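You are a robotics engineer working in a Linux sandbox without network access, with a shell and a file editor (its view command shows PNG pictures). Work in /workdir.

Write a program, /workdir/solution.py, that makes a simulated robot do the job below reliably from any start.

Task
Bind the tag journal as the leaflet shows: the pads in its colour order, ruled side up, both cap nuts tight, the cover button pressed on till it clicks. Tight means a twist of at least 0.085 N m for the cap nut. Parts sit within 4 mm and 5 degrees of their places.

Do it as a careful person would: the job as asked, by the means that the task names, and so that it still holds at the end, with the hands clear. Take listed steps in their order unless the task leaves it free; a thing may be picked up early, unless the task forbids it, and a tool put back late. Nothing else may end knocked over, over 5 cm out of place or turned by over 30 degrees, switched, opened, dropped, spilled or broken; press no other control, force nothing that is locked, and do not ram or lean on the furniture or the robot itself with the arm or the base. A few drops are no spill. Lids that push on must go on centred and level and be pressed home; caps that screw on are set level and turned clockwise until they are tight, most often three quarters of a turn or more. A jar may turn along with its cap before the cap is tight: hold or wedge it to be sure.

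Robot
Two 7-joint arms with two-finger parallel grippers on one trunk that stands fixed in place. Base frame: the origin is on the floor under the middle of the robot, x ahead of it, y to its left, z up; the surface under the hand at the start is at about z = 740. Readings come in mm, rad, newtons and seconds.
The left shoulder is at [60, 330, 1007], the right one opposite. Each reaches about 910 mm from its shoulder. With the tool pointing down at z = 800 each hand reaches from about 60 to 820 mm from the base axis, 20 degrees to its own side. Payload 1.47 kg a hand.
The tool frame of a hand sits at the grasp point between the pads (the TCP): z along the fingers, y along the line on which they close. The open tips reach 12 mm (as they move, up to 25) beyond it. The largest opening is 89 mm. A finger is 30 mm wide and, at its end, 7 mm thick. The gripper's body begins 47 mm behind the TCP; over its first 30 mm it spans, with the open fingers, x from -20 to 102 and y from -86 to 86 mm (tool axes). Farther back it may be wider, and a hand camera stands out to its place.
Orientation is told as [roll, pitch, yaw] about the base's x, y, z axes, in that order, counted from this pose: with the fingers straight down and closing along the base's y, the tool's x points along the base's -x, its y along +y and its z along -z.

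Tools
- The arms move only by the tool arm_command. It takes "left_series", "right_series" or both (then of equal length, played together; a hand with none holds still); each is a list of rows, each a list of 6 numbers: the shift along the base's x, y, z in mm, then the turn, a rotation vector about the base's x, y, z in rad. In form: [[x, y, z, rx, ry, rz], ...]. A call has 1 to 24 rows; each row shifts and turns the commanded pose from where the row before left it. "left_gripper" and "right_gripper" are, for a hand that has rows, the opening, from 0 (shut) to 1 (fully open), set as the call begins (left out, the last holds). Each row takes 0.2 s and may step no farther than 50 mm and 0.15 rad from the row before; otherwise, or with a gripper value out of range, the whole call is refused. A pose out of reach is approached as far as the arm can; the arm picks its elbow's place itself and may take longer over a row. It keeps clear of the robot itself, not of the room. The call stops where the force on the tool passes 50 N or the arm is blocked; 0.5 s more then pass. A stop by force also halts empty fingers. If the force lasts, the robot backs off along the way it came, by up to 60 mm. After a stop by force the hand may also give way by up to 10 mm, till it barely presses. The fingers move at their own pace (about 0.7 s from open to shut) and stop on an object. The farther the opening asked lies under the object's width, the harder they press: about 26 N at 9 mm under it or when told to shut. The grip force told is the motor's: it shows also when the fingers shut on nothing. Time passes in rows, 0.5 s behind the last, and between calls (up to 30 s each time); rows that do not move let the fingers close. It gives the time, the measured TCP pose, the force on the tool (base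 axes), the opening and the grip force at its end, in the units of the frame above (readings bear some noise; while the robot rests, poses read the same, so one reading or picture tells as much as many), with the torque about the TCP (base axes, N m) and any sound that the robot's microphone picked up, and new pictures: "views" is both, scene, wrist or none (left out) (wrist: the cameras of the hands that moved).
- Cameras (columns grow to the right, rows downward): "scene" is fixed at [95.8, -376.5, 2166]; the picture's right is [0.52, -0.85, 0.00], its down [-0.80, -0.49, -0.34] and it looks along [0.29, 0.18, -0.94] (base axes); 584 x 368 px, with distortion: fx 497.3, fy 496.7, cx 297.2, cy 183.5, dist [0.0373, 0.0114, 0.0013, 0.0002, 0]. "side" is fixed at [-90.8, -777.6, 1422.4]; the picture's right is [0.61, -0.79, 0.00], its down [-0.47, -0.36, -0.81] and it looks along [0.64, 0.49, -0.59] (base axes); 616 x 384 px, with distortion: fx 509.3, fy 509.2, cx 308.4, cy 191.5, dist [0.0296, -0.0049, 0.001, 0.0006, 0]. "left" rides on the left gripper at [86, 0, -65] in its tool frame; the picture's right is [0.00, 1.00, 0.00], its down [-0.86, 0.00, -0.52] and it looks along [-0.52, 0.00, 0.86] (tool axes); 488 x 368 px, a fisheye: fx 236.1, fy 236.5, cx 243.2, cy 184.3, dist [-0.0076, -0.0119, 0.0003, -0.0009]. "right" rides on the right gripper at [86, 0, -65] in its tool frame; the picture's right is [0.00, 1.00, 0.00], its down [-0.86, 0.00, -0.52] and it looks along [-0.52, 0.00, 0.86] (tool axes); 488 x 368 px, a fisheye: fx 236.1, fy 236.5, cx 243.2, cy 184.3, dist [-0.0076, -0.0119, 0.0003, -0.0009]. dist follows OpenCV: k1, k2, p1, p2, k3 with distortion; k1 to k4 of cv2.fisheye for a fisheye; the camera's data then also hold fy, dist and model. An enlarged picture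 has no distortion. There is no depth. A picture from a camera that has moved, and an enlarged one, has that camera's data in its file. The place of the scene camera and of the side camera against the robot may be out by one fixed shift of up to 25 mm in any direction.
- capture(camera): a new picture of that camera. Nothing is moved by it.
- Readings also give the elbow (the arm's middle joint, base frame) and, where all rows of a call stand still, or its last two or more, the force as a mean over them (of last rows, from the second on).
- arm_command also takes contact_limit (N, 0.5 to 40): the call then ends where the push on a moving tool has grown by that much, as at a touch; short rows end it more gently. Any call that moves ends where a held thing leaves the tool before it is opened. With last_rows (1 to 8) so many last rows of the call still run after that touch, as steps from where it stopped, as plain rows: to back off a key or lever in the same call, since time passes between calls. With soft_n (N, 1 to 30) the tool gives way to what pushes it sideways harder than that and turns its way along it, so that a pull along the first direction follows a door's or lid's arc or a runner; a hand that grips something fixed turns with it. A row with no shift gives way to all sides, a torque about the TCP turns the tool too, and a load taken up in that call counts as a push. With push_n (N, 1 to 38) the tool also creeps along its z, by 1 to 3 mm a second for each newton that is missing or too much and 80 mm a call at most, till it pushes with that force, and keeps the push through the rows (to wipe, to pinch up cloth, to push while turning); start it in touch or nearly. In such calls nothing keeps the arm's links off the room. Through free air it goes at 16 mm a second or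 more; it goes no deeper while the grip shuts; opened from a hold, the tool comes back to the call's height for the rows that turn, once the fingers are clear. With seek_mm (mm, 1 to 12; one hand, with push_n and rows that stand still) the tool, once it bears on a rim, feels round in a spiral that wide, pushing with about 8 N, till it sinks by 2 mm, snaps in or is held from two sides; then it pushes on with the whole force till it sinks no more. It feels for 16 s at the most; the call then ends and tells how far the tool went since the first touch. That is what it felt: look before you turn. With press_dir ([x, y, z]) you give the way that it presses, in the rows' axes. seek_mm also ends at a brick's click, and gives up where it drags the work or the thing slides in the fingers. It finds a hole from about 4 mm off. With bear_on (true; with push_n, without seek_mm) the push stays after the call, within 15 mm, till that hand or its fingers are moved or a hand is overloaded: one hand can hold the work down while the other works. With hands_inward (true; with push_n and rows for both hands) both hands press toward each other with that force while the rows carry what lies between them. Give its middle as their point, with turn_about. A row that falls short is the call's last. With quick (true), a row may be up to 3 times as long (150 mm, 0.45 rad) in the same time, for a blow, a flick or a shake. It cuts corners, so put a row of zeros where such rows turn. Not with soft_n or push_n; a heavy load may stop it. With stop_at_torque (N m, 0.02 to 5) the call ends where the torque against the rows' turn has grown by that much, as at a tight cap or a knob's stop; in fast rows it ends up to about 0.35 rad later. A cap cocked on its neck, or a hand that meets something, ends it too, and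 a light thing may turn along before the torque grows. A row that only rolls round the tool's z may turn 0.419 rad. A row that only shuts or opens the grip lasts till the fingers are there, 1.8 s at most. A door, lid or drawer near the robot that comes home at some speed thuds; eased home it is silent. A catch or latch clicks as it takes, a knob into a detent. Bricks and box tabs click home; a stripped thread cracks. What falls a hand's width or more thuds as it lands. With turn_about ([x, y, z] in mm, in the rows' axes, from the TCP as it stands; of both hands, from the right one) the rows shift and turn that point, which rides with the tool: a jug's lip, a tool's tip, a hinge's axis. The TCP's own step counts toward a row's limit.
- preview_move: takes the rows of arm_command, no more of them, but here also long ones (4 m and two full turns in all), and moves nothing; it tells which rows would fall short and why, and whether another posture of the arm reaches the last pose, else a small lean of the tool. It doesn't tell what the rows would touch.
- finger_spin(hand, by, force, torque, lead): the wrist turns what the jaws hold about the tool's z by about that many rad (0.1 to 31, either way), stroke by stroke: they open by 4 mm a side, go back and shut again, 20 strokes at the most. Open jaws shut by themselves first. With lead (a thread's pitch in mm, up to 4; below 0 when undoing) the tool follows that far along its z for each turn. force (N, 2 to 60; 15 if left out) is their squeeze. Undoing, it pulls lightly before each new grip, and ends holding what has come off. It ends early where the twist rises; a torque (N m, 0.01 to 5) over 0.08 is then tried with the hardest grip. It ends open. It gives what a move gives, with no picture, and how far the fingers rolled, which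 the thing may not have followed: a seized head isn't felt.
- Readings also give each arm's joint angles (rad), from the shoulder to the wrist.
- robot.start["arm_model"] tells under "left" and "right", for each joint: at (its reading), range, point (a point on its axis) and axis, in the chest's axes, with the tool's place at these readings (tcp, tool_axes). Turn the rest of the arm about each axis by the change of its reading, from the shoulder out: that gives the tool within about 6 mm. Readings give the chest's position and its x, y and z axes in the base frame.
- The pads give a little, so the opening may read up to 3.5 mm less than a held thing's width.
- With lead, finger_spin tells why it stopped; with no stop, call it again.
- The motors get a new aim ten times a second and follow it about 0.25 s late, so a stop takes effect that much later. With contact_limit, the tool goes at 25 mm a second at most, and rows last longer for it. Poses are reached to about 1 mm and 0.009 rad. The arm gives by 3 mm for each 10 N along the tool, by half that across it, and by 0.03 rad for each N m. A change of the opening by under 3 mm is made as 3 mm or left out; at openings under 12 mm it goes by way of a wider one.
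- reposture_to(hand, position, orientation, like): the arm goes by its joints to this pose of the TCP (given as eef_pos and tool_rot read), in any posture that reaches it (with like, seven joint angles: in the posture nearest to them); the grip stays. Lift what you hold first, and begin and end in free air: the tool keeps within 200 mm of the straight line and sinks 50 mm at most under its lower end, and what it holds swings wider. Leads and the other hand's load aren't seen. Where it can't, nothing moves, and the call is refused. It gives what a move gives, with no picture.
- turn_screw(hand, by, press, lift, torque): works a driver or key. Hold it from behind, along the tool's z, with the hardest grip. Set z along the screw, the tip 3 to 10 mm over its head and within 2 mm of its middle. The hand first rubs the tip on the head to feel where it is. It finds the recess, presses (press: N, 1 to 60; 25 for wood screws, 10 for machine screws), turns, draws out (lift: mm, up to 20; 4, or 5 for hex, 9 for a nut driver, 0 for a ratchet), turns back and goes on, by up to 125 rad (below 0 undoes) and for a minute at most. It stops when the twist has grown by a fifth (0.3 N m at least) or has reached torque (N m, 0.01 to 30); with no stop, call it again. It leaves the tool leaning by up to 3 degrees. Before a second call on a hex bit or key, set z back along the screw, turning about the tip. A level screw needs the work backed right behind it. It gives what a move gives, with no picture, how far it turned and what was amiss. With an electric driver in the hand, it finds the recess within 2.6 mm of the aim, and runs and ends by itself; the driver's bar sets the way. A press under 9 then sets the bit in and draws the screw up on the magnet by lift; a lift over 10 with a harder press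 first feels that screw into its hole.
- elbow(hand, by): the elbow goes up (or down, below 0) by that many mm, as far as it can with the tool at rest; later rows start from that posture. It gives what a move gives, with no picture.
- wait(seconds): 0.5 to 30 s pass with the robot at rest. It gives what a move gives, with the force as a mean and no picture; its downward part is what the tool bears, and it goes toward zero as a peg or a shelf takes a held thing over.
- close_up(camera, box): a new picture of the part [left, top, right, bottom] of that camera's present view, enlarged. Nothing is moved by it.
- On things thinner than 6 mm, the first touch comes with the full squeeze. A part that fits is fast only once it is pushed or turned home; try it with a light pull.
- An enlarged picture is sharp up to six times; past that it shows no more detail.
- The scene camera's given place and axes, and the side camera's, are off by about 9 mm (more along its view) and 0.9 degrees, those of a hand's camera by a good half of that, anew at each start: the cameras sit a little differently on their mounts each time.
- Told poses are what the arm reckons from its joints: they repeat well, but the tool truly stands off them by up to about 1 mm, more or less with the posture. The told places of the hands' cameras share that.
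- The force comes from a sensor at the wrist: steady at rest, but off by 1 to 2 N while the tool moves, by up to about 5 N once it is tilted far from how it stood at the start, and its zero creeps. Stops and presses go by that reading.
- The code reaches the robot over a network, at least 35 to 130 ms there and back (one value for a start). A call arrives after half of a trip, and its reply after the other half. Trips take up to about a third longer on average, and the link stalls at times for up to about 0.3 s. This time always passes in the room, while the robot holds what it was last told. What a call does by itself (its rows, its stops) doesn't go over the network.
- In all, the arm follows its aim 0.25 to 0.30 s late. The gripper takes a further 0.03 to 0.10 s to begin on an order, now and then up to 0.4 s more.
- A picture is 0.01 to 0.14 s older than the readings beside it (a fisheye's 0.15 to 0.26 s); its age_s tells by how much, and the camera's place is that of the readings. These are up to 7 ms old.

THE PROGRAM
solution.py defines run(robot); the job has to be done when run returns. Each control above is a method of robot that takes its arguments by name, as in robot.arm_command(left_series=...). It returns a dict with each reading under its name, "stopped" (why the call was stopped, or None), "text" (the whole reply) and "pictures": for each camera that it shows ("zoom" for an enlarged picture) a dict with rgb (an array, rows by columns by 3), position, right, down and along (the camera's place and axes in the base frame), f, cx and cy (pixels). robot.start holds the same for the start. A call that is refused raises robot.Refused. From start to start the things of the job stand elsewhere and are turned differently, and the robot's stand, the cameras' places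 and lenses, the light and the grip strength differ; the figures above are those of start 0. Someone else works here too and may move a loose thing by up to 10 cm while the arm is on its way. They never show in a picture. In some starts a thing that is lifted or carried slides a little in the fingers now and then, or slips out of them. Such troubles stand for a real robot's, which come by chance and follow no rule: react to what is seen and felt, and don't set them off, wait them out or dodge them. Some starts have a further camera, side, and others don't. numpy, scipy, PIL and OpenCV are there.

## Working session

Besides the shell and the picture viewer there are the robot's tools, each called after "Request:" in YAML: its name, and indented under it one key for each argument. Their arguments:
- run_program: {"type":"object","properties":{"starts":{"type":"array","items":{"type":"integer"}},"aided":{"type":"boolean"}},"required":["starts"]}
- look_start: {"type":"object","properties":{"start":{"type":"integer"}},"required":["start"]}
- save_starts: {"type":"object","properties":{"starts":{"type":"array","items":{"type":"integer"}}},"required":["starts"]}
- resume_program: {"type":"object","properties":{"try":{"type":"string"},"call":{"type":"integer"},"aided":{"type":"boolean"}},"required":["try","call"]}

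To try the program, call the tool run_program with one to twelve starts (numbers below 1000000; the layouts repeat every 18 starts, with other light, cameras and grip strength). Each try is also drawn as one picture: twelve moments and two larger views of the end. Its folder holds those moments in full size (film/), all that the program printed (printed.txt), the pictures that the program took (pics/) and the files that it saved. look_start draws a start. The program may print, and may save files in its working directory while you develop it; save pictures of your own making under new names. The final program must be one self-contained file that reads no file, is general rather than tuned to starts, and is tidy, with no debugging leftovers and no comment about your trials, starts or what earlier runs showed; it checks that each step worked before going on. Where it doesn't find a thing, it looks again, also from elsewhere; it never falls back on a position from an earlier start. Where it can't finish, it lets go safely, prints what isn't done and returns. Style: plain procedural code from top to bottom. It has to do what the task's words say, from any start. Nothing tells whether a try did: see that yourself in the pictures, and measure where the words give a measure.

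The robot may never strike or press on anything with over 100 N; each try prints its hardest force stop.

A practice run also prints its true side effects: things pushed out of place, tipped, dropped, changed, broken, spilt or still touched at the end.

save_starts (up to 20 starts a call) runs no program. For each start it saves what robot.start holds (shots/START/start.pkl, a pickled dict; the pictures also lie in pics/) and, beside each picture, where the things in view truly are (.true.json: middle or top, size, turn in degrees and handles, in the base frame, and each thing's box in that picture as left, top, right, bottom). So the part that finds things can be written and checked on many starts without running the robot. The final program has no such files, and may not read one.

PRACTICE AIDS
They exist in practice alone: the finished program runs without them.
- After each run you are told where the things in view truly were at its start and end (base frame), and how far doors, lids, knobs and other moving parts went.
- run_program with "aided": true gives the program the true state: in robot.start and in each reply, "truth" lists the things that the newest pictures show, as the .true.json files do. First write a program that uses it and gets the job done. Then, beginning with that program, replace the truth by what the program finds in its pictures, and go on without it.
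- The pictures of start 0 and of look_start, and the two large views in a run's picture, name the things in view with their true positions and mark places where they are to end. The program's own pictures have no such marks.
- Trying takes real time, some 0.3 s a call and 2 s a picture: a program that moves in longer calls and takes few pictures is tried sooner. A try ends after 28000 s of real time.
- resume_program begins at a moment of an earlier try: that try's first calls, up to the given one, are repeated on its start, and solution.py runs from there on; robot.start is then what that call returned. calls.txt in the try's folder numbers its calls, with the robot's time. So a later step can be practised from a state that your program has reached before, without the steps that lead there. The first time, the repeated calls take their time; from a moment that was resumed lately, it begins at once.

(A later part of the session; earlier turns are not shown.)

View /workdir/tmp/m.png

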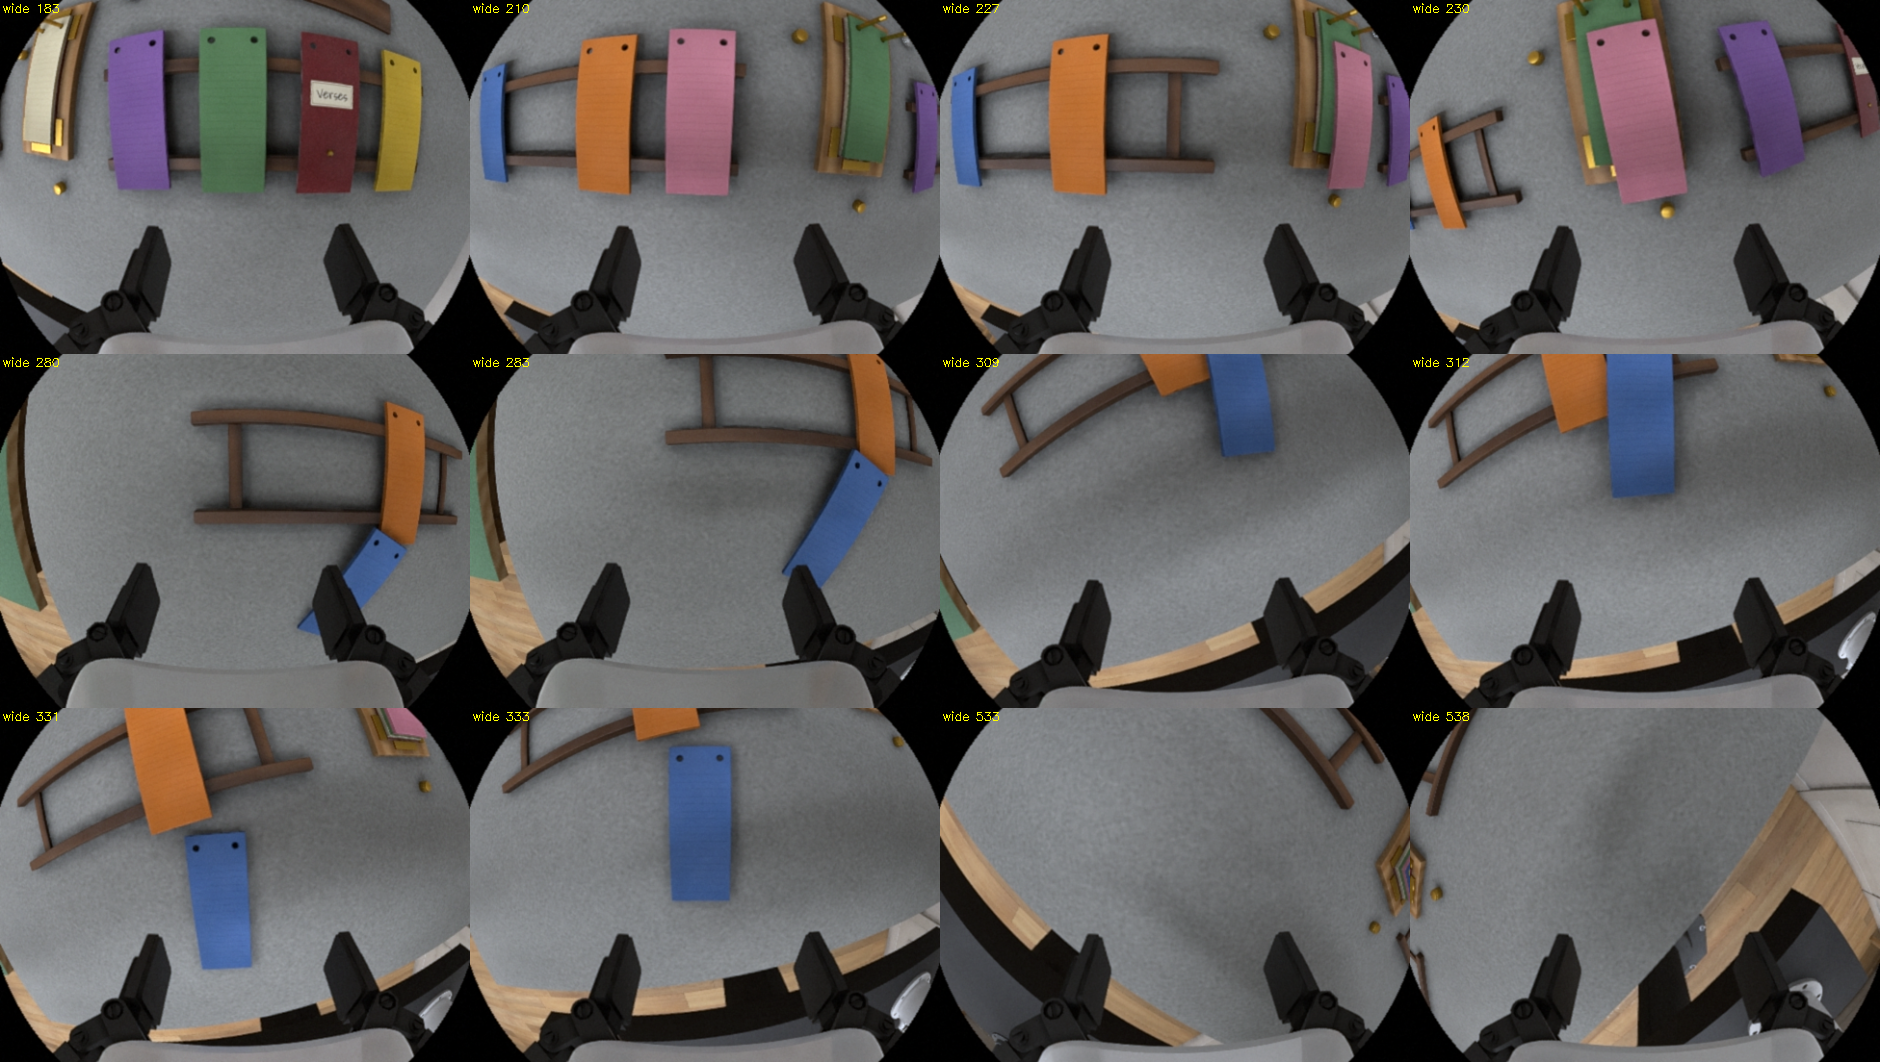

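```bash
cd /workdir && wc -l dev/sol.py && sed -n 1,330p dev/sol.py
```

```text
896 dev/sol.py
"""Binds the tag journal: the pads in the leaflet's order, cover, strip, cap nuts, cover button.

A pose is [x, y, z, heading, tilt, roll] in the base frame. A hand's own frame has x towards its
camera and z up its wrist; a part's has its origin on the top outline and x towards its holes.
"""
import itertools

import cv2
import numpy as np
from scipy.optimize import least_squares
from scipy.signal import fftconvolve
from scipy.spatial.transform import Rotation

TABLE = 740.0
BOARD_TOP = 756.0
POST_TOP = 815.0
TRAVEL = 875.0
OPEN = 88.8
SHOULDERS = {"left": np.array([60, 330, 1007.0]), "right": np.array([60, -330, 1007.0])}
PARKED = {"left": np.array([380, 540, 1020, 0, 0, 0.0]), "right": np.array([380, -540, 1020, 0, 0, 0.0])}
HAND_BOXES = [((-20, 20), (-75, 75), (47, 65)), ((-32, 32), (-50, 50), (65, 160)), ((60, 104), (-12, 12), (55, 90)),
              ((-48, -28), (-25, 25), (85, 125)), ((-55, 55), (-55, 55), (160, 300))]
HAND = np.array([p for box in HAND_BOXES for p in itertools.product(*(np.linspace(*side, 4) for side in box))])

# Length, width and height of the top outline of each kind of part.
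SIZES = {"pad": (147, 56, 6), "cover": (150, 58, 4), "strip": (24, 58, 5),
         "nut": (14, 14, 13), "lying nut": (14, 14, 7), "button": (22, 22, 8.5)}
# Where the fingertips go: ahead of the part's middle and above its underside.
HOLDS = {"pad": (3.5, 0.3), "cover": (4, 0.3), "strip": (-4, 0.7),
         "nut": (0, 4), "lying nut": (10, 1), "button": (0, 2.5)}
HOLES = {"pad": 61.5, "cover": 62.0, "strip": 0.0}
RIMS = {"nut": 6.25, "button": 10.85, "post": 2.62, "stud": 2.3}
RED, BRASS, BLACK = np.array([0.32, -0.45, -0.38]), np.array([0.36, 0.11, -0.65]), np.array([-0.2, -0.25, -0.27])

NOW = {}      # the robot's latest readings
AIM = {}      # the pose last commanded, by hand
LENS = {}     # each hand's camera, in the hand's frame
WHITE = {}    # each camera's colour cast
SURVEY = []   # the latest pictures of the whole table
SCENE = {}    # poses of the leaflet and the journal
LEADS = {}    # where to look for a part, by name
HELD = {}     # the width of what a hand holds


class Setback(Exception):
    """A step did not work out."""


# Geometry

def wrap(angle):
    return (angle + np.pi) % (2 * np.pi) - np.pi


def axes(pose):
    return Rotation.from_euler("ZYX", [pose[3], -pose[4], pose[5]]).as_matrix()


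def place(pose, points):
    return pose[:3] + np.asarray(points, float) @ axes(pose).T


def local(pose, points):
    return (np.asarray(points, float) - pose[:3]) @ axes(pose)


def pose_of(position, matrix, near=0.0):
    heading, tilt, roll = Rotation.from_matrix(matrix).as_euler("ZYX")
    return np.r_[position, near + wrap(heading - near), -tilt, roll]


def compose(outer, inner):
    return pose_of(place(outer, inner[:3]), axes(outer) @ axes(inner), outer[3] + inner[3])


def inverse(pose):
    return pose_of(-pose[:3] @ axes(pose), axes(pose).T)


def raised(pose, by):
    return pose + [0, 0, by, 0, 0, 0]


def grid(centre, half, step):
    ticks = np.arange(-half, half + 1e-6, step)
    return np.stack(np.broadcast_arrays(centre[0] + ticks[:, None], centre[1] + ticks[None, :], centre[2]), -1)


def bearing(hand, point):
    return np.arctan2(point[1] - SHOULDERS[hand][1], point[0] - SHOULDERS[hand][0])


def tip(width):
    """How far the fingertips reach beyond the TCP at this opening."""
    return np.sqrt(55 ** 2 - (35.5 - (OPEN - width) / 2) ** 2) - 29.7


def strain(hand, pose):
    """Nought for an easy pose, more where the wrist is nearly straight, infinite out of reach."""
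    fingers = -axes(pose)[:, 2]
    wrist = pose[:3] - 247 * fingers - SHOULDERS[hand]
    aside = wrist - (wrist @ fingers) * fingers
    wrist -= 76 * aside / np.linalg.norm(aside)
    span, azimuth = np.linalg.norm(wrist), np.arctan2(wrist[1], wrist[0])
    if not 150 < span < 636 or abs(pose[3] - azimuth) > 2.65:
        return np.inf
    slope = np.arcsin(wrist[2] / span) - np.arccos((span ** 2 + 351 ** 2 - 300 ** 2) / (702 * span)) - 0.22
    _, sideways, upward = fingers @ axes([0, 0, 0, azimuth, slope, 0])
    return 5 * max(0, 0.35 - np.hypot(sideways, min(upward, 0)))


def leaflet_gap(points):
    x, y, z = local(SCENE["leaflet"], points).T
    return np.max([0.5 * z - 0.866 * x, np.abs(y) - 210, z - 265], 0)


def journal_gap(points):
    x, y, z = local(SCENE["journal"], points).T
    return np.minimum(np.max([np.abs(x + 62) - 75, np.abs(y) - 30, z], 0),
                      np.max([np.abs(x) - 7, np.abs(y) - 25, points[:, 2] - POST_TOP - 6], 0))


def finger_points(width):
    across = [side * (width / 2 + thick) for side in (-1, 1) for thick in (0, 7, 14)]
    return np.array(list(itertools.product((-15, -5, 5, 15), across, (-tip(width), 0, 20, 40))))


def risk(hand, pose, width):
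    """What speaks against a pose: strain on the arm and nearness to the leaflet and the journal."""
    points = place(pose, np.vstack([HAND, finger_points(width)]))
    gap = leaflet_gap(points).min()
    if gap < 8:
        return np.inf
    if "journal" in SCENE:
        gap = min(gap, journal_gap(points).min())
    return strain(hand, pose) + max(0, 20 - gap) / 8


# Moving

def told(hand):
    position = np.array(NOW[hand + "_eef_pos"], float)
    matrix = Rotation.from_euler("xyz", NOW[hand + "_tool_rot"]).as_matrix() * [-1, -1, 1]
    return pose_of(position, matrix, AIM[hand][3] if hand in AIM else 0)


def note(hand, reply):
    """Keep the readings of a call that leaves the hand where it sees fit."""
    NOW.update(reply)
    AIM[hand] = told(hand)
    return reply


def go(robot, hand, *goals, width=None, still=1, touch=None):
    """Move through the poses; with touch, only till the push has grown by that many newtons."""
    rows = []
    for goal in goals:
        change = goal - AIM[hand]
        count = max(np.linalg.norm(change[:3]) / (5 if touch else 40), np.abs(change[3:]).sum() / 0.14)
        poses = np.linspace(AIM[hand], goal, int(np.ceil(count)) + 1)
        rows += [np.r_[b[:3] - a[:3], Rotation.from_matrix(axes(b) @ axes(a).T).as_rotvec()].tolist()
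                 for a, b in zip(poses, poses[1:])]
        AIM[hand] = goal
    rows += [[0.0] * 6] * still
    options = {"contact_limit": touch} if touch else {}
    if width is not None:
        options[hand + "_gripper"] = min(1.0, float(width) / OPEN)
    for first in range(0, len(rows), 24):
        NOW.update(robot.arm_command(**{hand + "_series": rows[first:first + 24]}, **options))
        log("  go", hand, told(hand), np.array(NOW[hand + "_joint angles"]), NOW[hand + "_width"], NOW[hand + "_wrist_force"], NOW["stopped"] and NOW["stopped"][:110], [l for l in NOW["text"].split("\n") if "heard" in l or "reach" in l])  # dev
        if NOW["stopped"] or "out of reach" in NOW["text"]:
            note(hand, NOW)
            if touch and "as much as was asked" in NOW["text"]:
                return
            raise Setback(NOW["stopped"] or "a pose is out of reach")
    AIM[hand] = (AIM[hand] + told(hand)) / 2


def lifted(pose):
    return raised(pose, max(0, TRAVEL - pose[2]))


def drawn_back(pose):
    """The pose, if need be taken back towards the robot till the hand can pass the leaflet."""
    if "leaflet" not in SCENE:
        return pose
    beyond = local(SCENE["leaflet"], pose[:3])[0] + 60
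    return pose - max(0, beyond) * np.r_[axes(SCENE["leaflet"])[:, 0], 0, 0, 0]


def park(robot, hand):
    """Take the hand out of the way and give the arm its usual posture back."""
    if np.linalg.norm(AIM[hand][:3] - PARKED[hand][:3]) > 5:
        if AIM[hand][2] < 900:
            go(robot, hand, lifted(AIM[hand]), drawn_back(raised(lifted(AIM[hand]), 60)))
        del AIM[hand]
        note(hand, robot.reposture_to(hand=hand, position=PARKED[hand][:3].tolist(), orientation=[0, 0, np.pi],
                                      like=[-0.5, -0.3, 0, 2.3, 0, 1.2, -0.5]))
        log("  park", hand, told(hand), np.array(NOW[hand + "_joint angles"]), NOW["stopped"])  # dev


def travel(robot, hand, goal, width=None, still=4):
    """Go to a pose over the tops of things, with the other hand out of the way."""
    park(robot, "left" if hand == "right" else "right")
    start, end = lifted(AIM[hand]), lifted(goal)
    near = np.linalg.norm(end[:2] - start[:2]) < 30 and abs(end[3] - start[3]) < 0.2
    way = [] if near else [drawn_back(start), drawn_back(end)]
    go(robot, hand, start, *way, end, goal, width=width, still=still)


def viewpoint(hand, eye, heading, tilt):
    pose = np.r_[0, 0, 0, heading, tilt, 0]
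    pose[:3] = eye - place(pose, LENS[hand]["position"])
    return pose


def go_above(robot, hand, point, height, heading):
    """Bring the camera over a point, or as nearly as the arm and the leaflet allow."""
    options = []
    for tilt, back, turn in itertools.product((0.25, 0.45, 0.65, 0.85), (0, 40, 80), (0, -0.7, 0.7, -1.4, 1.4)):
        azimuth = bearing(hand, point)
        eye = point + [-back * np.cos(azimuth), -back * np.sin(azimuth), height]
        pose = viewpoint(hand, eye, heading + turn, tilt)
        options.append((risk(hand, pose, OPEN) + strain(hand, lifted(pose)) + tilt + back / 30 + abs(turn) / 2, pose))
    cost, pose = min(options, key=lambda option: option[0])
    if cost < np.inf:
        travel(robot, hand, pose, OPEN)
    return cost < np.inf


# Pictures

def project(pic, points):
    x, y, z = np.moveaxis((points - pic["position"]) @ pic["axes"], -1, 0)
    if pic.get("model") == "fisheye":
        radius = np.hypot(x, y) + 1e-9
        angle = np.arctan2(radius, z)
        scale = angle * np.polyval([*pic["dist"][::-1], 1], angle ** 2) / radius
    else:
        scale = 1 / np.maximum(z, 1e-3)
    return np.stack([pic["cx"] + pic["f"] * x * scale, pic["cy"] + pic.get("fy", pic["f"]) * y * scale], -1)


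def sample(pic, points):
    uv = project(pic, points).astype(np.float32)
    return cv2.remap(pic["rgb"], uv[..., 0], uv[..., 1], cv2.INTER_LINEAR, borderMode=cv2.BORDER_REPLICATE)


def in_view(pic, points):
    """Which points the picture shows, leaving out where a whole one has the gripper in it."""
    u, v = np.moveaxis(project(pic, points), -1, 0)
    rows, columns = pic["rgb"].shape[:2]
    seen = (u > 2) & (v > 2) & (u < columns - 3) & (v < rows - 3)
    if pic.get("model") == "fisheye":
        u, v = u - pic["cx"], v - pic["cy"]
        seen &= (np.hypot(u, v) < 0.95 * pic["f"]) & ((v < 36) | (np.abs(u) < 75) & (v < 110))
    return seen


def remounted(pic, error):
    return dict(pic, position=pic["position"] + pic["axes"] @ error[:3],
                axes=pic["axes"] @ Rotation.from_rotvec(error[3:]).as_matrix())


def prepared(raw):
    left, _, right = np.linalg.svd(np.stack([raw["right"], raw["down"], raw["along"]], 1))
    return dict(raw, axes=left @ right, cx=raw["cx"] - 0.5, cy=raw["cy"] - 0.5, rgb=raw["rgb"].astype(np.float32))


def picture(robot, hand, point=None, half=0):
    """A picture of the hand's camera, or a close-up of what lies within half of a point."""
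    if point is None:
        raw = robot.capture(camera=hand)["pictures"][hand]
    else:
        lens, point = LENS[hand], local(told(hand), point)
        rows, columns = lens["rgb"].shape[:2]
        size = int(np.clip(lens["f"] * half / np.linalg.norm(point - lens["position"]), 25, rows / 2))
        u, v = np.clip(project(lens, point), size, [columns - size, rows - size]).astype(int).tolist()
        raw = robot.close_up(camera=hand, box=[u - size, v - size, u + size, v + size])["pictures"]["zoom"]
    pic = remounted(prepared(raw), LENS[hand]["error"])
    if hand not in WHITE:
        points = grid([*pic["position"][:2], TABLE], 300, 4)
        grey = np.median(sample(pic, points)[in_view(pic, points)], 0)
        WHITE[hand] = grey / grey.mean()
    return dict(pic, rgb=pic["rgb"] / WHITE[hand], hand=hand)


def tones(pic, points):
    """Colours of the picture at a grid of points: nought on the bare table, brightness counting little."""
    level = np.log(sample(pic, points) + 2)
    light = level.mean(-1, keepdims=True)
    grey = np.exp(-((level - light) ** 2).sum(-1) / 0.01) * in_view(pic, points) + 1e-9
    level -= np.median(light[grey >= np.percentile(grey, 90) / 2])
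    return level - 0.75 * level.mean(-1, keepdims=True)


def rings(pic, points, radius):
    """How well a circle of this radius round each point of a grid lies on edges."""
    image = cv2.GaussianBlur(np.sqrt(sample(pic, points) + 4), (0, 0), 1.0)
    gx, gy = np.gradient(image, axis=(0, 1))
    strength = (gx ** 2 + gy ** 2).sum(-1)
    field = ((gx + 1j * gy) ** 2).sum(-1) / (strength + 8 * np.median(strength) + 1e-9)
    radius /= np.linalg.norm(points[0, 1] - points[0, 0])
    ticks = np.arange(-int(radius + 4), int(radius + 4) + 1)
    offset = ticks[:, None] + 1j * ticks[None, :]
    kernel = np.exp(-0.8 * (np.abs(offset) - radius) ** 2)
    return fftconvolve(field, kernel / kernel.sum() * np.exp(-2j * np.angle(offset)), "same").real


def candidates(pic, kind, colour, centre, half):
    """Scores and rough poses of what looks like such a part, on the level plane through centre."""
    length, width, _ = SIZES[kind]
    step = min(length, width) / 14
    points = grid(centre, half, step)
    tone = tones(pic, points)
    headings = np.radians(np.arange(-90, 90, 3)) if kind in HOLES else [0]
    if kind == "button":
        plain = cv2.blur(np.linalg.norm(tone, axis=-1), (9, 9)) < 0.22
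        scores = [rings(pic, points, width / 2) * plain * in_view(pic, points)]
    else:
        leeway = {"nut": 0.35, "strip": 0.12}.get(kind, 0.17)
        alike = np.exp(-(np.linalg.norm(tone - colour, axis=-1) / leeway) ** 4) * in_view(pic, points)
        offsets = grid([0, 0, 0], step * (int(np.hypot(length, width) / 2 / step) + 5), step)
        scores = []
        for heading in headings:
            x, y, _ = np.moveaxis(np.abs(local(np.r_[0, 0, 0, heading, 0, 0], offsets)), -1, 0)
            if kind == "nut":
                out, margin, weight = (np.hypot(x, y) - width / 2) / step, 4, 2
            else:
                out, margin, weight = np.maximum(x - length / 2, y - width / 2) / step, 2, 1
```

```bash
cd /workdir && sed -n 330,620p dev/sol.py
```

```text
                out, margin, weight = np.maximum(x - length / 2, y - width / 2) / step, 2, 1
            inside, band = np.clip(0.5 - out, 0, 1), np.clip(1.5 - np.abs(out - margin), 0, 1)
            scores.append(fftconvolve(alike, inside / inside.sum() - weight * band / band.sum(), "same"))
    best, which = np.max(scores, 0), np.argmax(scores, 0)
    peaks = (best == cv2.dilate(best, np.ones((15, 15)))) & (best > 0.3)
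    return [(score, np.r_[point, headings[k], 0, 0])
            for score, point, k in zip(best[peaks], points[peaks], which[peaks])]


def circle(x, y, radius, count):
    angle = np.linspace(0, 2 * np.pi, count, endpoint=False)
    normal = np.stack([np.cos(angle), np.sin(angle), 0 * angle], 1)
    return np.c_[[x, y, 0] + radius * normal, normal]


def rectangle(length, width, gap):
    xs = np.arange(gap - length / 2, length / 2 - gap / 2, gap)
    ys = np.arange(gap - width / 2, width / 2 - gap / 2, gap)
    return np.array([[x, side * width / 2, 0, 0, side, 0] for side in (-1, 1) for x in xs]
                    + [[side * length / 2, y, 0, side, 0, 0] for side in (-1, 1) for y in ys], float)


def outline(kind):
    """Points on the edges of a part seen from above, each with the direction that leads off the part."""
    if kind in RIMS:
        return circle(0, 0, RIMS[kind], 60)
    if kind == "lying nut":
        line = rectangle(13.4, 14, 0.7)
        line[line[:, 0] > 3.5, 1] *= 0.89
        return line
    holes = [circle(HOLES[kind], y, 3.25, 24) * [1, 1, 1, -1, -1, -1] for y in (-18, 18)]
    return np.vstack([rectangle(*SIZES[kind][:2], 2), *holes])


def trace(pic, line, pose, depth, slack):
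    """Sight lines to the strongest edge near each point of an outline, and how exact each is."""
    eye = local(pose, pic["position"]) - line[:, :3]
    pixel = np.linalg.norm(eye, axis=1).mean() / pic["f"]
    wall = np.maximum((eye * line[:, 3:]).sum(1), 0) / eye[:, 2] * depth
    offsets = np.linspace(-1, 1, 61) * (slack + 3 * pixel)
    points = place(pose, line[:, None, :3] + line[:, None, 3:] * offsets[:, None])
    profile = cv2.GaussianBlur(np.sqrt(sample(pic, points) + 4), (0, 0),
                               sigmaX=0.8 * pixel / (offsets[1] - offsets[0]), sigmaY=0.8)
    strongest = np.linalg.norm(np.gradient(profile, axis=1), axis=2).argmax(1)
    edge = points[np.arange(len(line)), strongest]
    doubt = np.where(in_view(pic, edge) & (strongest % 60 > 0), np.hypot(0.5 * pixel + 0.05, 0.4 * wall), np.inf)
    return (edge - pic["position"]) @ pic["axes"], doubt


def fit(pics, line, pose, spread, slack, depth=0, mount_spread=(0,) * 6):
    """Lay an outline on the edges in the pictures. Gives its pose, the share that agrees and the camera's error."""
    spread = np.r_[spread, 0.1, mount_spread]
    free = spread > 0
    first = np.r_[pose, np.zeros(7)]
    state = first.copy()

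    def misfit(change, soft):
        state[free] = first[free] + change * spread[free]
        gaps = []
        for pic, (sight, doubt) in zip(pics, traces):
            pic = remounted(pic, state[7:])
            eye, sight = local(state, pic["position"]), sight @ pic["axes"].T @ axes(state)
            hit = eye - sight * eye[2] / sight[:, 2:]
            gaps.append((((hit - line[:, :3]) * line[:, 3:]).sum(1) - state[6]) / doubt)
        gaps = np.concatenate(gaps)
        return np.r_[np.sign(gaps) * soft * np.sqrt(np.log1p((gaps / soft) ** 2)), 2 * change]

    change = np.zeros(free.sum())
    for reach, soft in ((slack, 4), (slack / 2, 2), (slack / 5, 1), (slack / 8, 1)):
        traces = [trace(remounted(pic, state[7:]), line, state, depth, reach) for pic in pics]
        change = least_squares(misfit, change, args=[soft]).x
    traced = np.isfinite(np.concatenate([doubt for _, doubt in traces]))
    agree = traced & (np.abs(misfit(change, 100)[:len(traced)]) < 1.5)
    keep("fit", pics[0], line=line, pose=pose, end=state[:6].copy(), agree=agree, spread=spread, slack=slack, depth=depth)  # dev
    return state[:6], agree.mean(), state[7:]


def clutter(pics, centre, half, step):
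    """A grid of points on the table, and which of them are not seen to be bare."""
    points = grid([*centre[:2], TABLE], half, step)
    bare = [(np.linalg.norm(tones(pic, points), axis=-1) < 0.2) & in_view(pic, points) for pic in pics]
    return points, ~np.any(bare, 0)


# The table, the leaflet and the journal

def survey(robot):
    """Take pictures of the whole table from above."""
    pics = []
    for hand, y, order in (("left", 150, 1), ("right", -550, 1), ("right", -200, -1)):
        for x, tilt in ((430, 0.25), (600, 0.35), (720, 0.55))[::order]:
            travel(robot, hand, viewpoint(hand, [x, y, 1100], 0, tilt), OPEN)
            pics.append(picture(robot, hand))
            keep("survey", pics[-1])  # dev
    SURVEY[:] = pics
    LEADS.clear()


def find_leaflet():
    """Pose of the middle of the leaflet's lower edge, where the table turns white."""
    best, pose = 0.12, None
    for pic, heading in itertools.product(SURVEY, np.radians(np.arange(-30, 31, 1.5))):
        if pic["position"][0] < 660:
            continue
        points = place(np.r_[850, -150, TABLE, heading, 0, 0], grid([0, 0, 0], 500, 2.5)[140:-140])
        light = np.log(sample(pic, points).mean(-1) + 2)
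        rise = np.clip(np.roll(light, -1, 0) - np.roll(light, 2, 0), -0.25, 0.25) * in_view(pic, points)
        score = cv2.filter2D(rise[2:-1], -1, np.r_[-np.ones(12), np.ones(169), -np.ones(12)][None]) / 169
        if score.max() > best:
            best = score.max()
            pose = np.r_[points[2:-1][np.unravel_index(score.argmax(), score.shape)], heading, 0, 0]
    log("leaflet", pose, best)  # dev
    if pose is None:
        raise Setback("the leaflet is not found")
    return pose


def read_leaflet(robot):
    """The pads that the leaflet's panels 2 to 8 put on, as (name, kind, colour)."""
    leaflet = SCENE["leaflet"]
    eye = place(leaflet, [min(-90, 730 - leaflet[0]), 0, 440])
    travel(robot, "right", viewpoint("right", eye, leaflet[3], 0.75))
    pic, face = picture(robot, "right"), leaflet + [0, 0, 0, 0, np.radians(60), 0]
    keep("read", pic, face=face)  # dev
    swatch = np.array([[0.7 * (a + b), 0.7 * (b - a), 0] for a in range(-14, 15, 2) for b in (-3, -1, 1, 3)])
    middles = np.array([[[232 - 88 * (k // 5), 165 - 81 * (k % 5), 0]] for k in range(1, 8)])
    best = -np.inf
    for shift in grid([0, 0, 0], 24, 2).reshape(-1, 3):
        level = np.log(sample(pic, place(face, middles + shift + swatch)) + 2)
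        tint = level - level.mean(-1, keepdims=True)
        usual = np.median(tint, 1, keepdims=True)
        score = (np.linalg.norm(usual, axis=-1) - np.linalg.norm(tint - usual, axis=-1)).mean()
        if score > best:
            paper = np.log(sample(pic, place(face, middles + shift + 0.4 * swatch + [16, 20, 0])) + 2)
            best, ink = score, np.median(level, 1) - np.median(paper, 1)
    colours = ink - 0.75 * ink.mean(1, keepdims=True) + 0.15
    log("read", best, colours.ravel())  # dev
    if min(np.linalg.norm(a - b) for a, b in itertools.combinations(colours, 2)) < 0.15:
        raise Setback("the leaflet's colours cannot be told apart")
    return [(f"pad {k + 1}", "pad", colour) for k, colour in enumerate(colours)]


def ranked(found, kind):
    """Candidates, the likeliest first and one to a place, without the leaflet's drawings."""
    options, poses = [], []
    for score, pose in found:
        if leaflet_gap(pose[None, :3])[0] > 5:
            x, y, _ = local(SCENE["journal"], pose[:3]) if "journal" in SCENE else (np.inf,) * 3
            options.append((score - 0.4 * (abs(x + 62) < 95 and abs(y) < 48), pose))
    for _, pose in sorted(options, key=lambda option: -option[0]):
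        if all(np.linalg.norm(pose[:2] - other[:2]) > 0.5 * SIZES[kind][1] + 15 for other in poses):
            poses.append(pose)
    return poses


def sightings(kind, colour):
    """Where the survey shows something like this part."""
    level = TABLE + (16 if kind in HOLES else 8)
    return ranked([found for pic in SURVEY
                   for found in candidates(pic, kind, colour, [*pic["position"][:2], level], 260)], kind)[:4]


def facing(pic, kind, pose):
    """The pose of a plate with x towards the end that has the holes."""
    spots = np.array([[[end * HOLES[kind] + x, y + side, 0] for side in (-18, 18) for x in (-1, 1) for y in (-1, 1)]
                      for end in (1, -1)])
    ahead, behind = np.log(sample(pic, place(pose, spots)) + 2).mean((1, 2))
    return pose if ahead <= behind or kind == "strip" else compose(pose, np.r_[0, 0, 0, np.pi, 0, 0])


def calibrate(robot, hand, pads):
    """Find how the hand's camera sits on its mount, from several views of one pad on its rest."""
    handy = SHOULDERS[hand][:2] * 0.6 + [480, 0]
    seen = [(colour, pose) for _, kind, colour in pads for pose in sightings(kind, colour)[:1]]
    for colour, pose in sorted(seen, key=lambda pad: np.linalg.norm(pad[1][:2] - handy))[:3]:
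        pics, pose = [], np.r_[pose[:2], TABLE + 20, pose[3:]]
        for x, y, z, turn, tilt in ((0, 0, 190, 0, 0.25), (0, -60, 200, 1.57, 0.55), (0, 0, 190, 1.57, 0.2),
                                    (0, 0, 280, 0, 0.3), (70, 0, 200, 0, 0), (0, 0, 190, -1.57, 0.2),
                                    (0, 60, 200, -1.57, 0.55)):
            view = viewpoint(hand, place(pose, [x, y, z]), pose[3] + turn, tilt)
            if risk(hand, view, OPEN) < 1:
                travel(robot, hand, view)
                pics.append(picture(robot, hand, pose[:3], 100))
        found = candidates(pics[0], "pad", colour, pose[:3], 130) if len(pics) > 4 else []
        if found:
            pose = max(found, key=lambda option: option[0])[1]
            rough, _, _ = fit(pics[:1], outline("pad")[:-48], pose, [10, 10, 10, 0.1, 0.02, 0.02], 10, 6)
            pose[3] = facing(pics[0], "pad", rough)[3]
            pose, agree, error = fit(pics, outline("pad"), pose, [10, 10, 0.3, 0.05, 0.01, 0.01], 18, 6,
                                     [5, 5, 5, 0.01, 0.01, 0.01])
            log("calibrate", hand, len(pics), pose, agree, error * [1, 1, 1, 1000, 1000, 1000])  # dev
            if agree > 0.8:
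                LENS[hand] = dict(remounted(LENS[hand], error), error=error)
                SURVEY[:] = [remounted(pic, error) if pic["hand"] == hand else pic for pic in SURVEY]
                return
    raise Setback(f"the {hand} camera could not be checked against a pad")


def find_pin(robot, kind, point, half):
    """Where a post or the cover's stud stands, seen from straight above."""
    for _ in range(3):
        view = viewpoint("right", np.r_[point[:2], TRAVEL + 66], 0, 0)
        travel(robot, "right", view)
        pic, points = picture(robot, "right", point, half + 6), grid(point, half + 4, 0.2)[:, :]
        score = rings(pic, points, RIMS[kind])[20:-20, 20:-20]
        rough = points[20:-20, 20:-20][np.unravel_index(score.argmax(), score.shape)]
        pose, agree, _ = fit([pic], outline(kind), np.r_[rough, 0, 0, 0], [1, 1, 0, 0, 0, 0], 0.4)
        log("pin", kind, pose[:3], score.max(), agree)  # dev
        if agree > 0.5 and np.linalg.norm(pose[:2] - point[:2]) < 3:
            return pose[:3]
        point = pose[:3] if agree > 0.5 else point
    raise Setback(f"the {kind} is not seen")


def find_posts(robot, half=5):
    """Measure the journal's pose: between its two posts, on top of what is bound so far."""
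    journal = SCENE["journal"]
    right, left = [find_pin(robot, "post", np.r_[place(journal, [0, y, 0])[:2], POST_TOP - 2], half) for y in (-18, 18)]
    if abs(np.linalg.norm(left - right) - 36) > 1:
        raise Setback("the posts are not seen clearly")
    journal[:2] = (right + left)[:2] / 2
    journal[3] = np.arctan2(right[0] - left[0], left[1] - right[1])
    log("journal", journal, np.linalg.norm(left - right))  # dev


def find_journal(robot):
    """The back board is the red board that has the cradle's wood and brass all round it."""
    def warmth(pose):
        pic = min(SURVEY, key=lambda pic: np.linalg.norm(pic["position"][:2] - pose[:2]))
        offsets = grid([0, 0, 0], 100, 4)
        tone = tones(pic, place(pose, offsets))[(np.abs(np.abs(offsets[..., 1]) - 38) < 4) & (np.abs(offsets[..., 0]) < 75)]
        log("warmth", pose, np.median(tone[:, 0] - tone[:, 2]))  # dev
        return np.median(tone[:, 0] - tone[:, 2])

    SCENE.pop("journal", None)
    boards = sightings("cover", RED)
    if not boards:
        raise Setback("the back board is not found")
    board = max(boards, key=warmth)
    SCENE["journal"] = np.r_[place(board, [HOLES["cover"], 0, 0])[:2], BOARD_TOP, board[3], 0, 0]
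    find_posts(robot, 12)


def get_ready(robot):
    """Look round, read the leaflet, check the cameras and find the journal. Gives the pads in order."""
    survey(robot)
    SCENE["leaflet"] = find_leaflet()
    pads = read_leaflet(robot)
    for hand in ("left", "right"):
        if not LENS[hand]["error"].any():
            calibrate(robot, hand, pads)
    SCENE["leaflet"] = find_leaflet()
    find_journal(robot)
    return pads


# Finding a part

def measure(pic, kind, rough):
    """The kind and the pose of the part in a close-up from above, or None if it does not show one."""
    if kind in HOLES:
        spread = [5, 5, 10, 0.1, 0.1, 0.1] if kind != "strip" else [5, 5, 10, 0.1, 0.02, 0.05]
        pose, agree, _ = fit([pic], outline(kind)[:-48], rough, spread, 8 if kind != "strip" else 4, SIZES[kind][2])
        log("measure", kind, pose, agree)  # dev
        return (kind, facing(pic, kind, pose)) if agree > 0.6 else None
    pose, agree, _ = fit([pic], outline(kind), np.r_[rough[:2], TABLE + SIZES[kind][2], 0, 0, 0], [5, 5, 10, 0, 0, 0], 3)
    log("measure", kind, pose, agree)  # dev
    if agree > 0.8 or kind == "button":
        return (kind, pose) if agree > 0.4 else None
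    fits = [fit([pic], outline("lying nut"), np.r_[rough[:2], TABLE + 7, heading, 0, 0], [3, 3, 3, 0.4, 0, 0], 2)
            for heading in np.radians(np.arange(-180, 180, 30))]
    pose, agree, _ = max(fits, key=lambda result: result[1])
    log("lying", pose, np.array([f[1] for f in fits]))  # dev
    return ("lying nut", pose) if agree > 0.5 else None


def inspect(robot, part, guess):
    """Look closely where a part is thought to be. Gives its kind, its pose and the picture, or None."""
    _, kind, colour = part
    large = kind in ("pad", "cover")
    point = np.r_[guess[:2], TABLE + (16 if kind in HOLES else 8)]
    for _ in range(3):
        left, right = (np.linalg.norm(point[:2] - shoulder[:2]) for shoulder in SHOULDERS.values())
        hand = "right" if right < max(left, 700) else "left"
        heading = bearing(hand, point)
        if large:
            heading += wrap(2 * (guess[3] - heading)) / 2
        if not go_above(robot, hand, point, 195 if large else 165, heading):
            return None
        pic = picture(robot, hand)
        keep("wide", pic, part=part, point=point)  # dev
```

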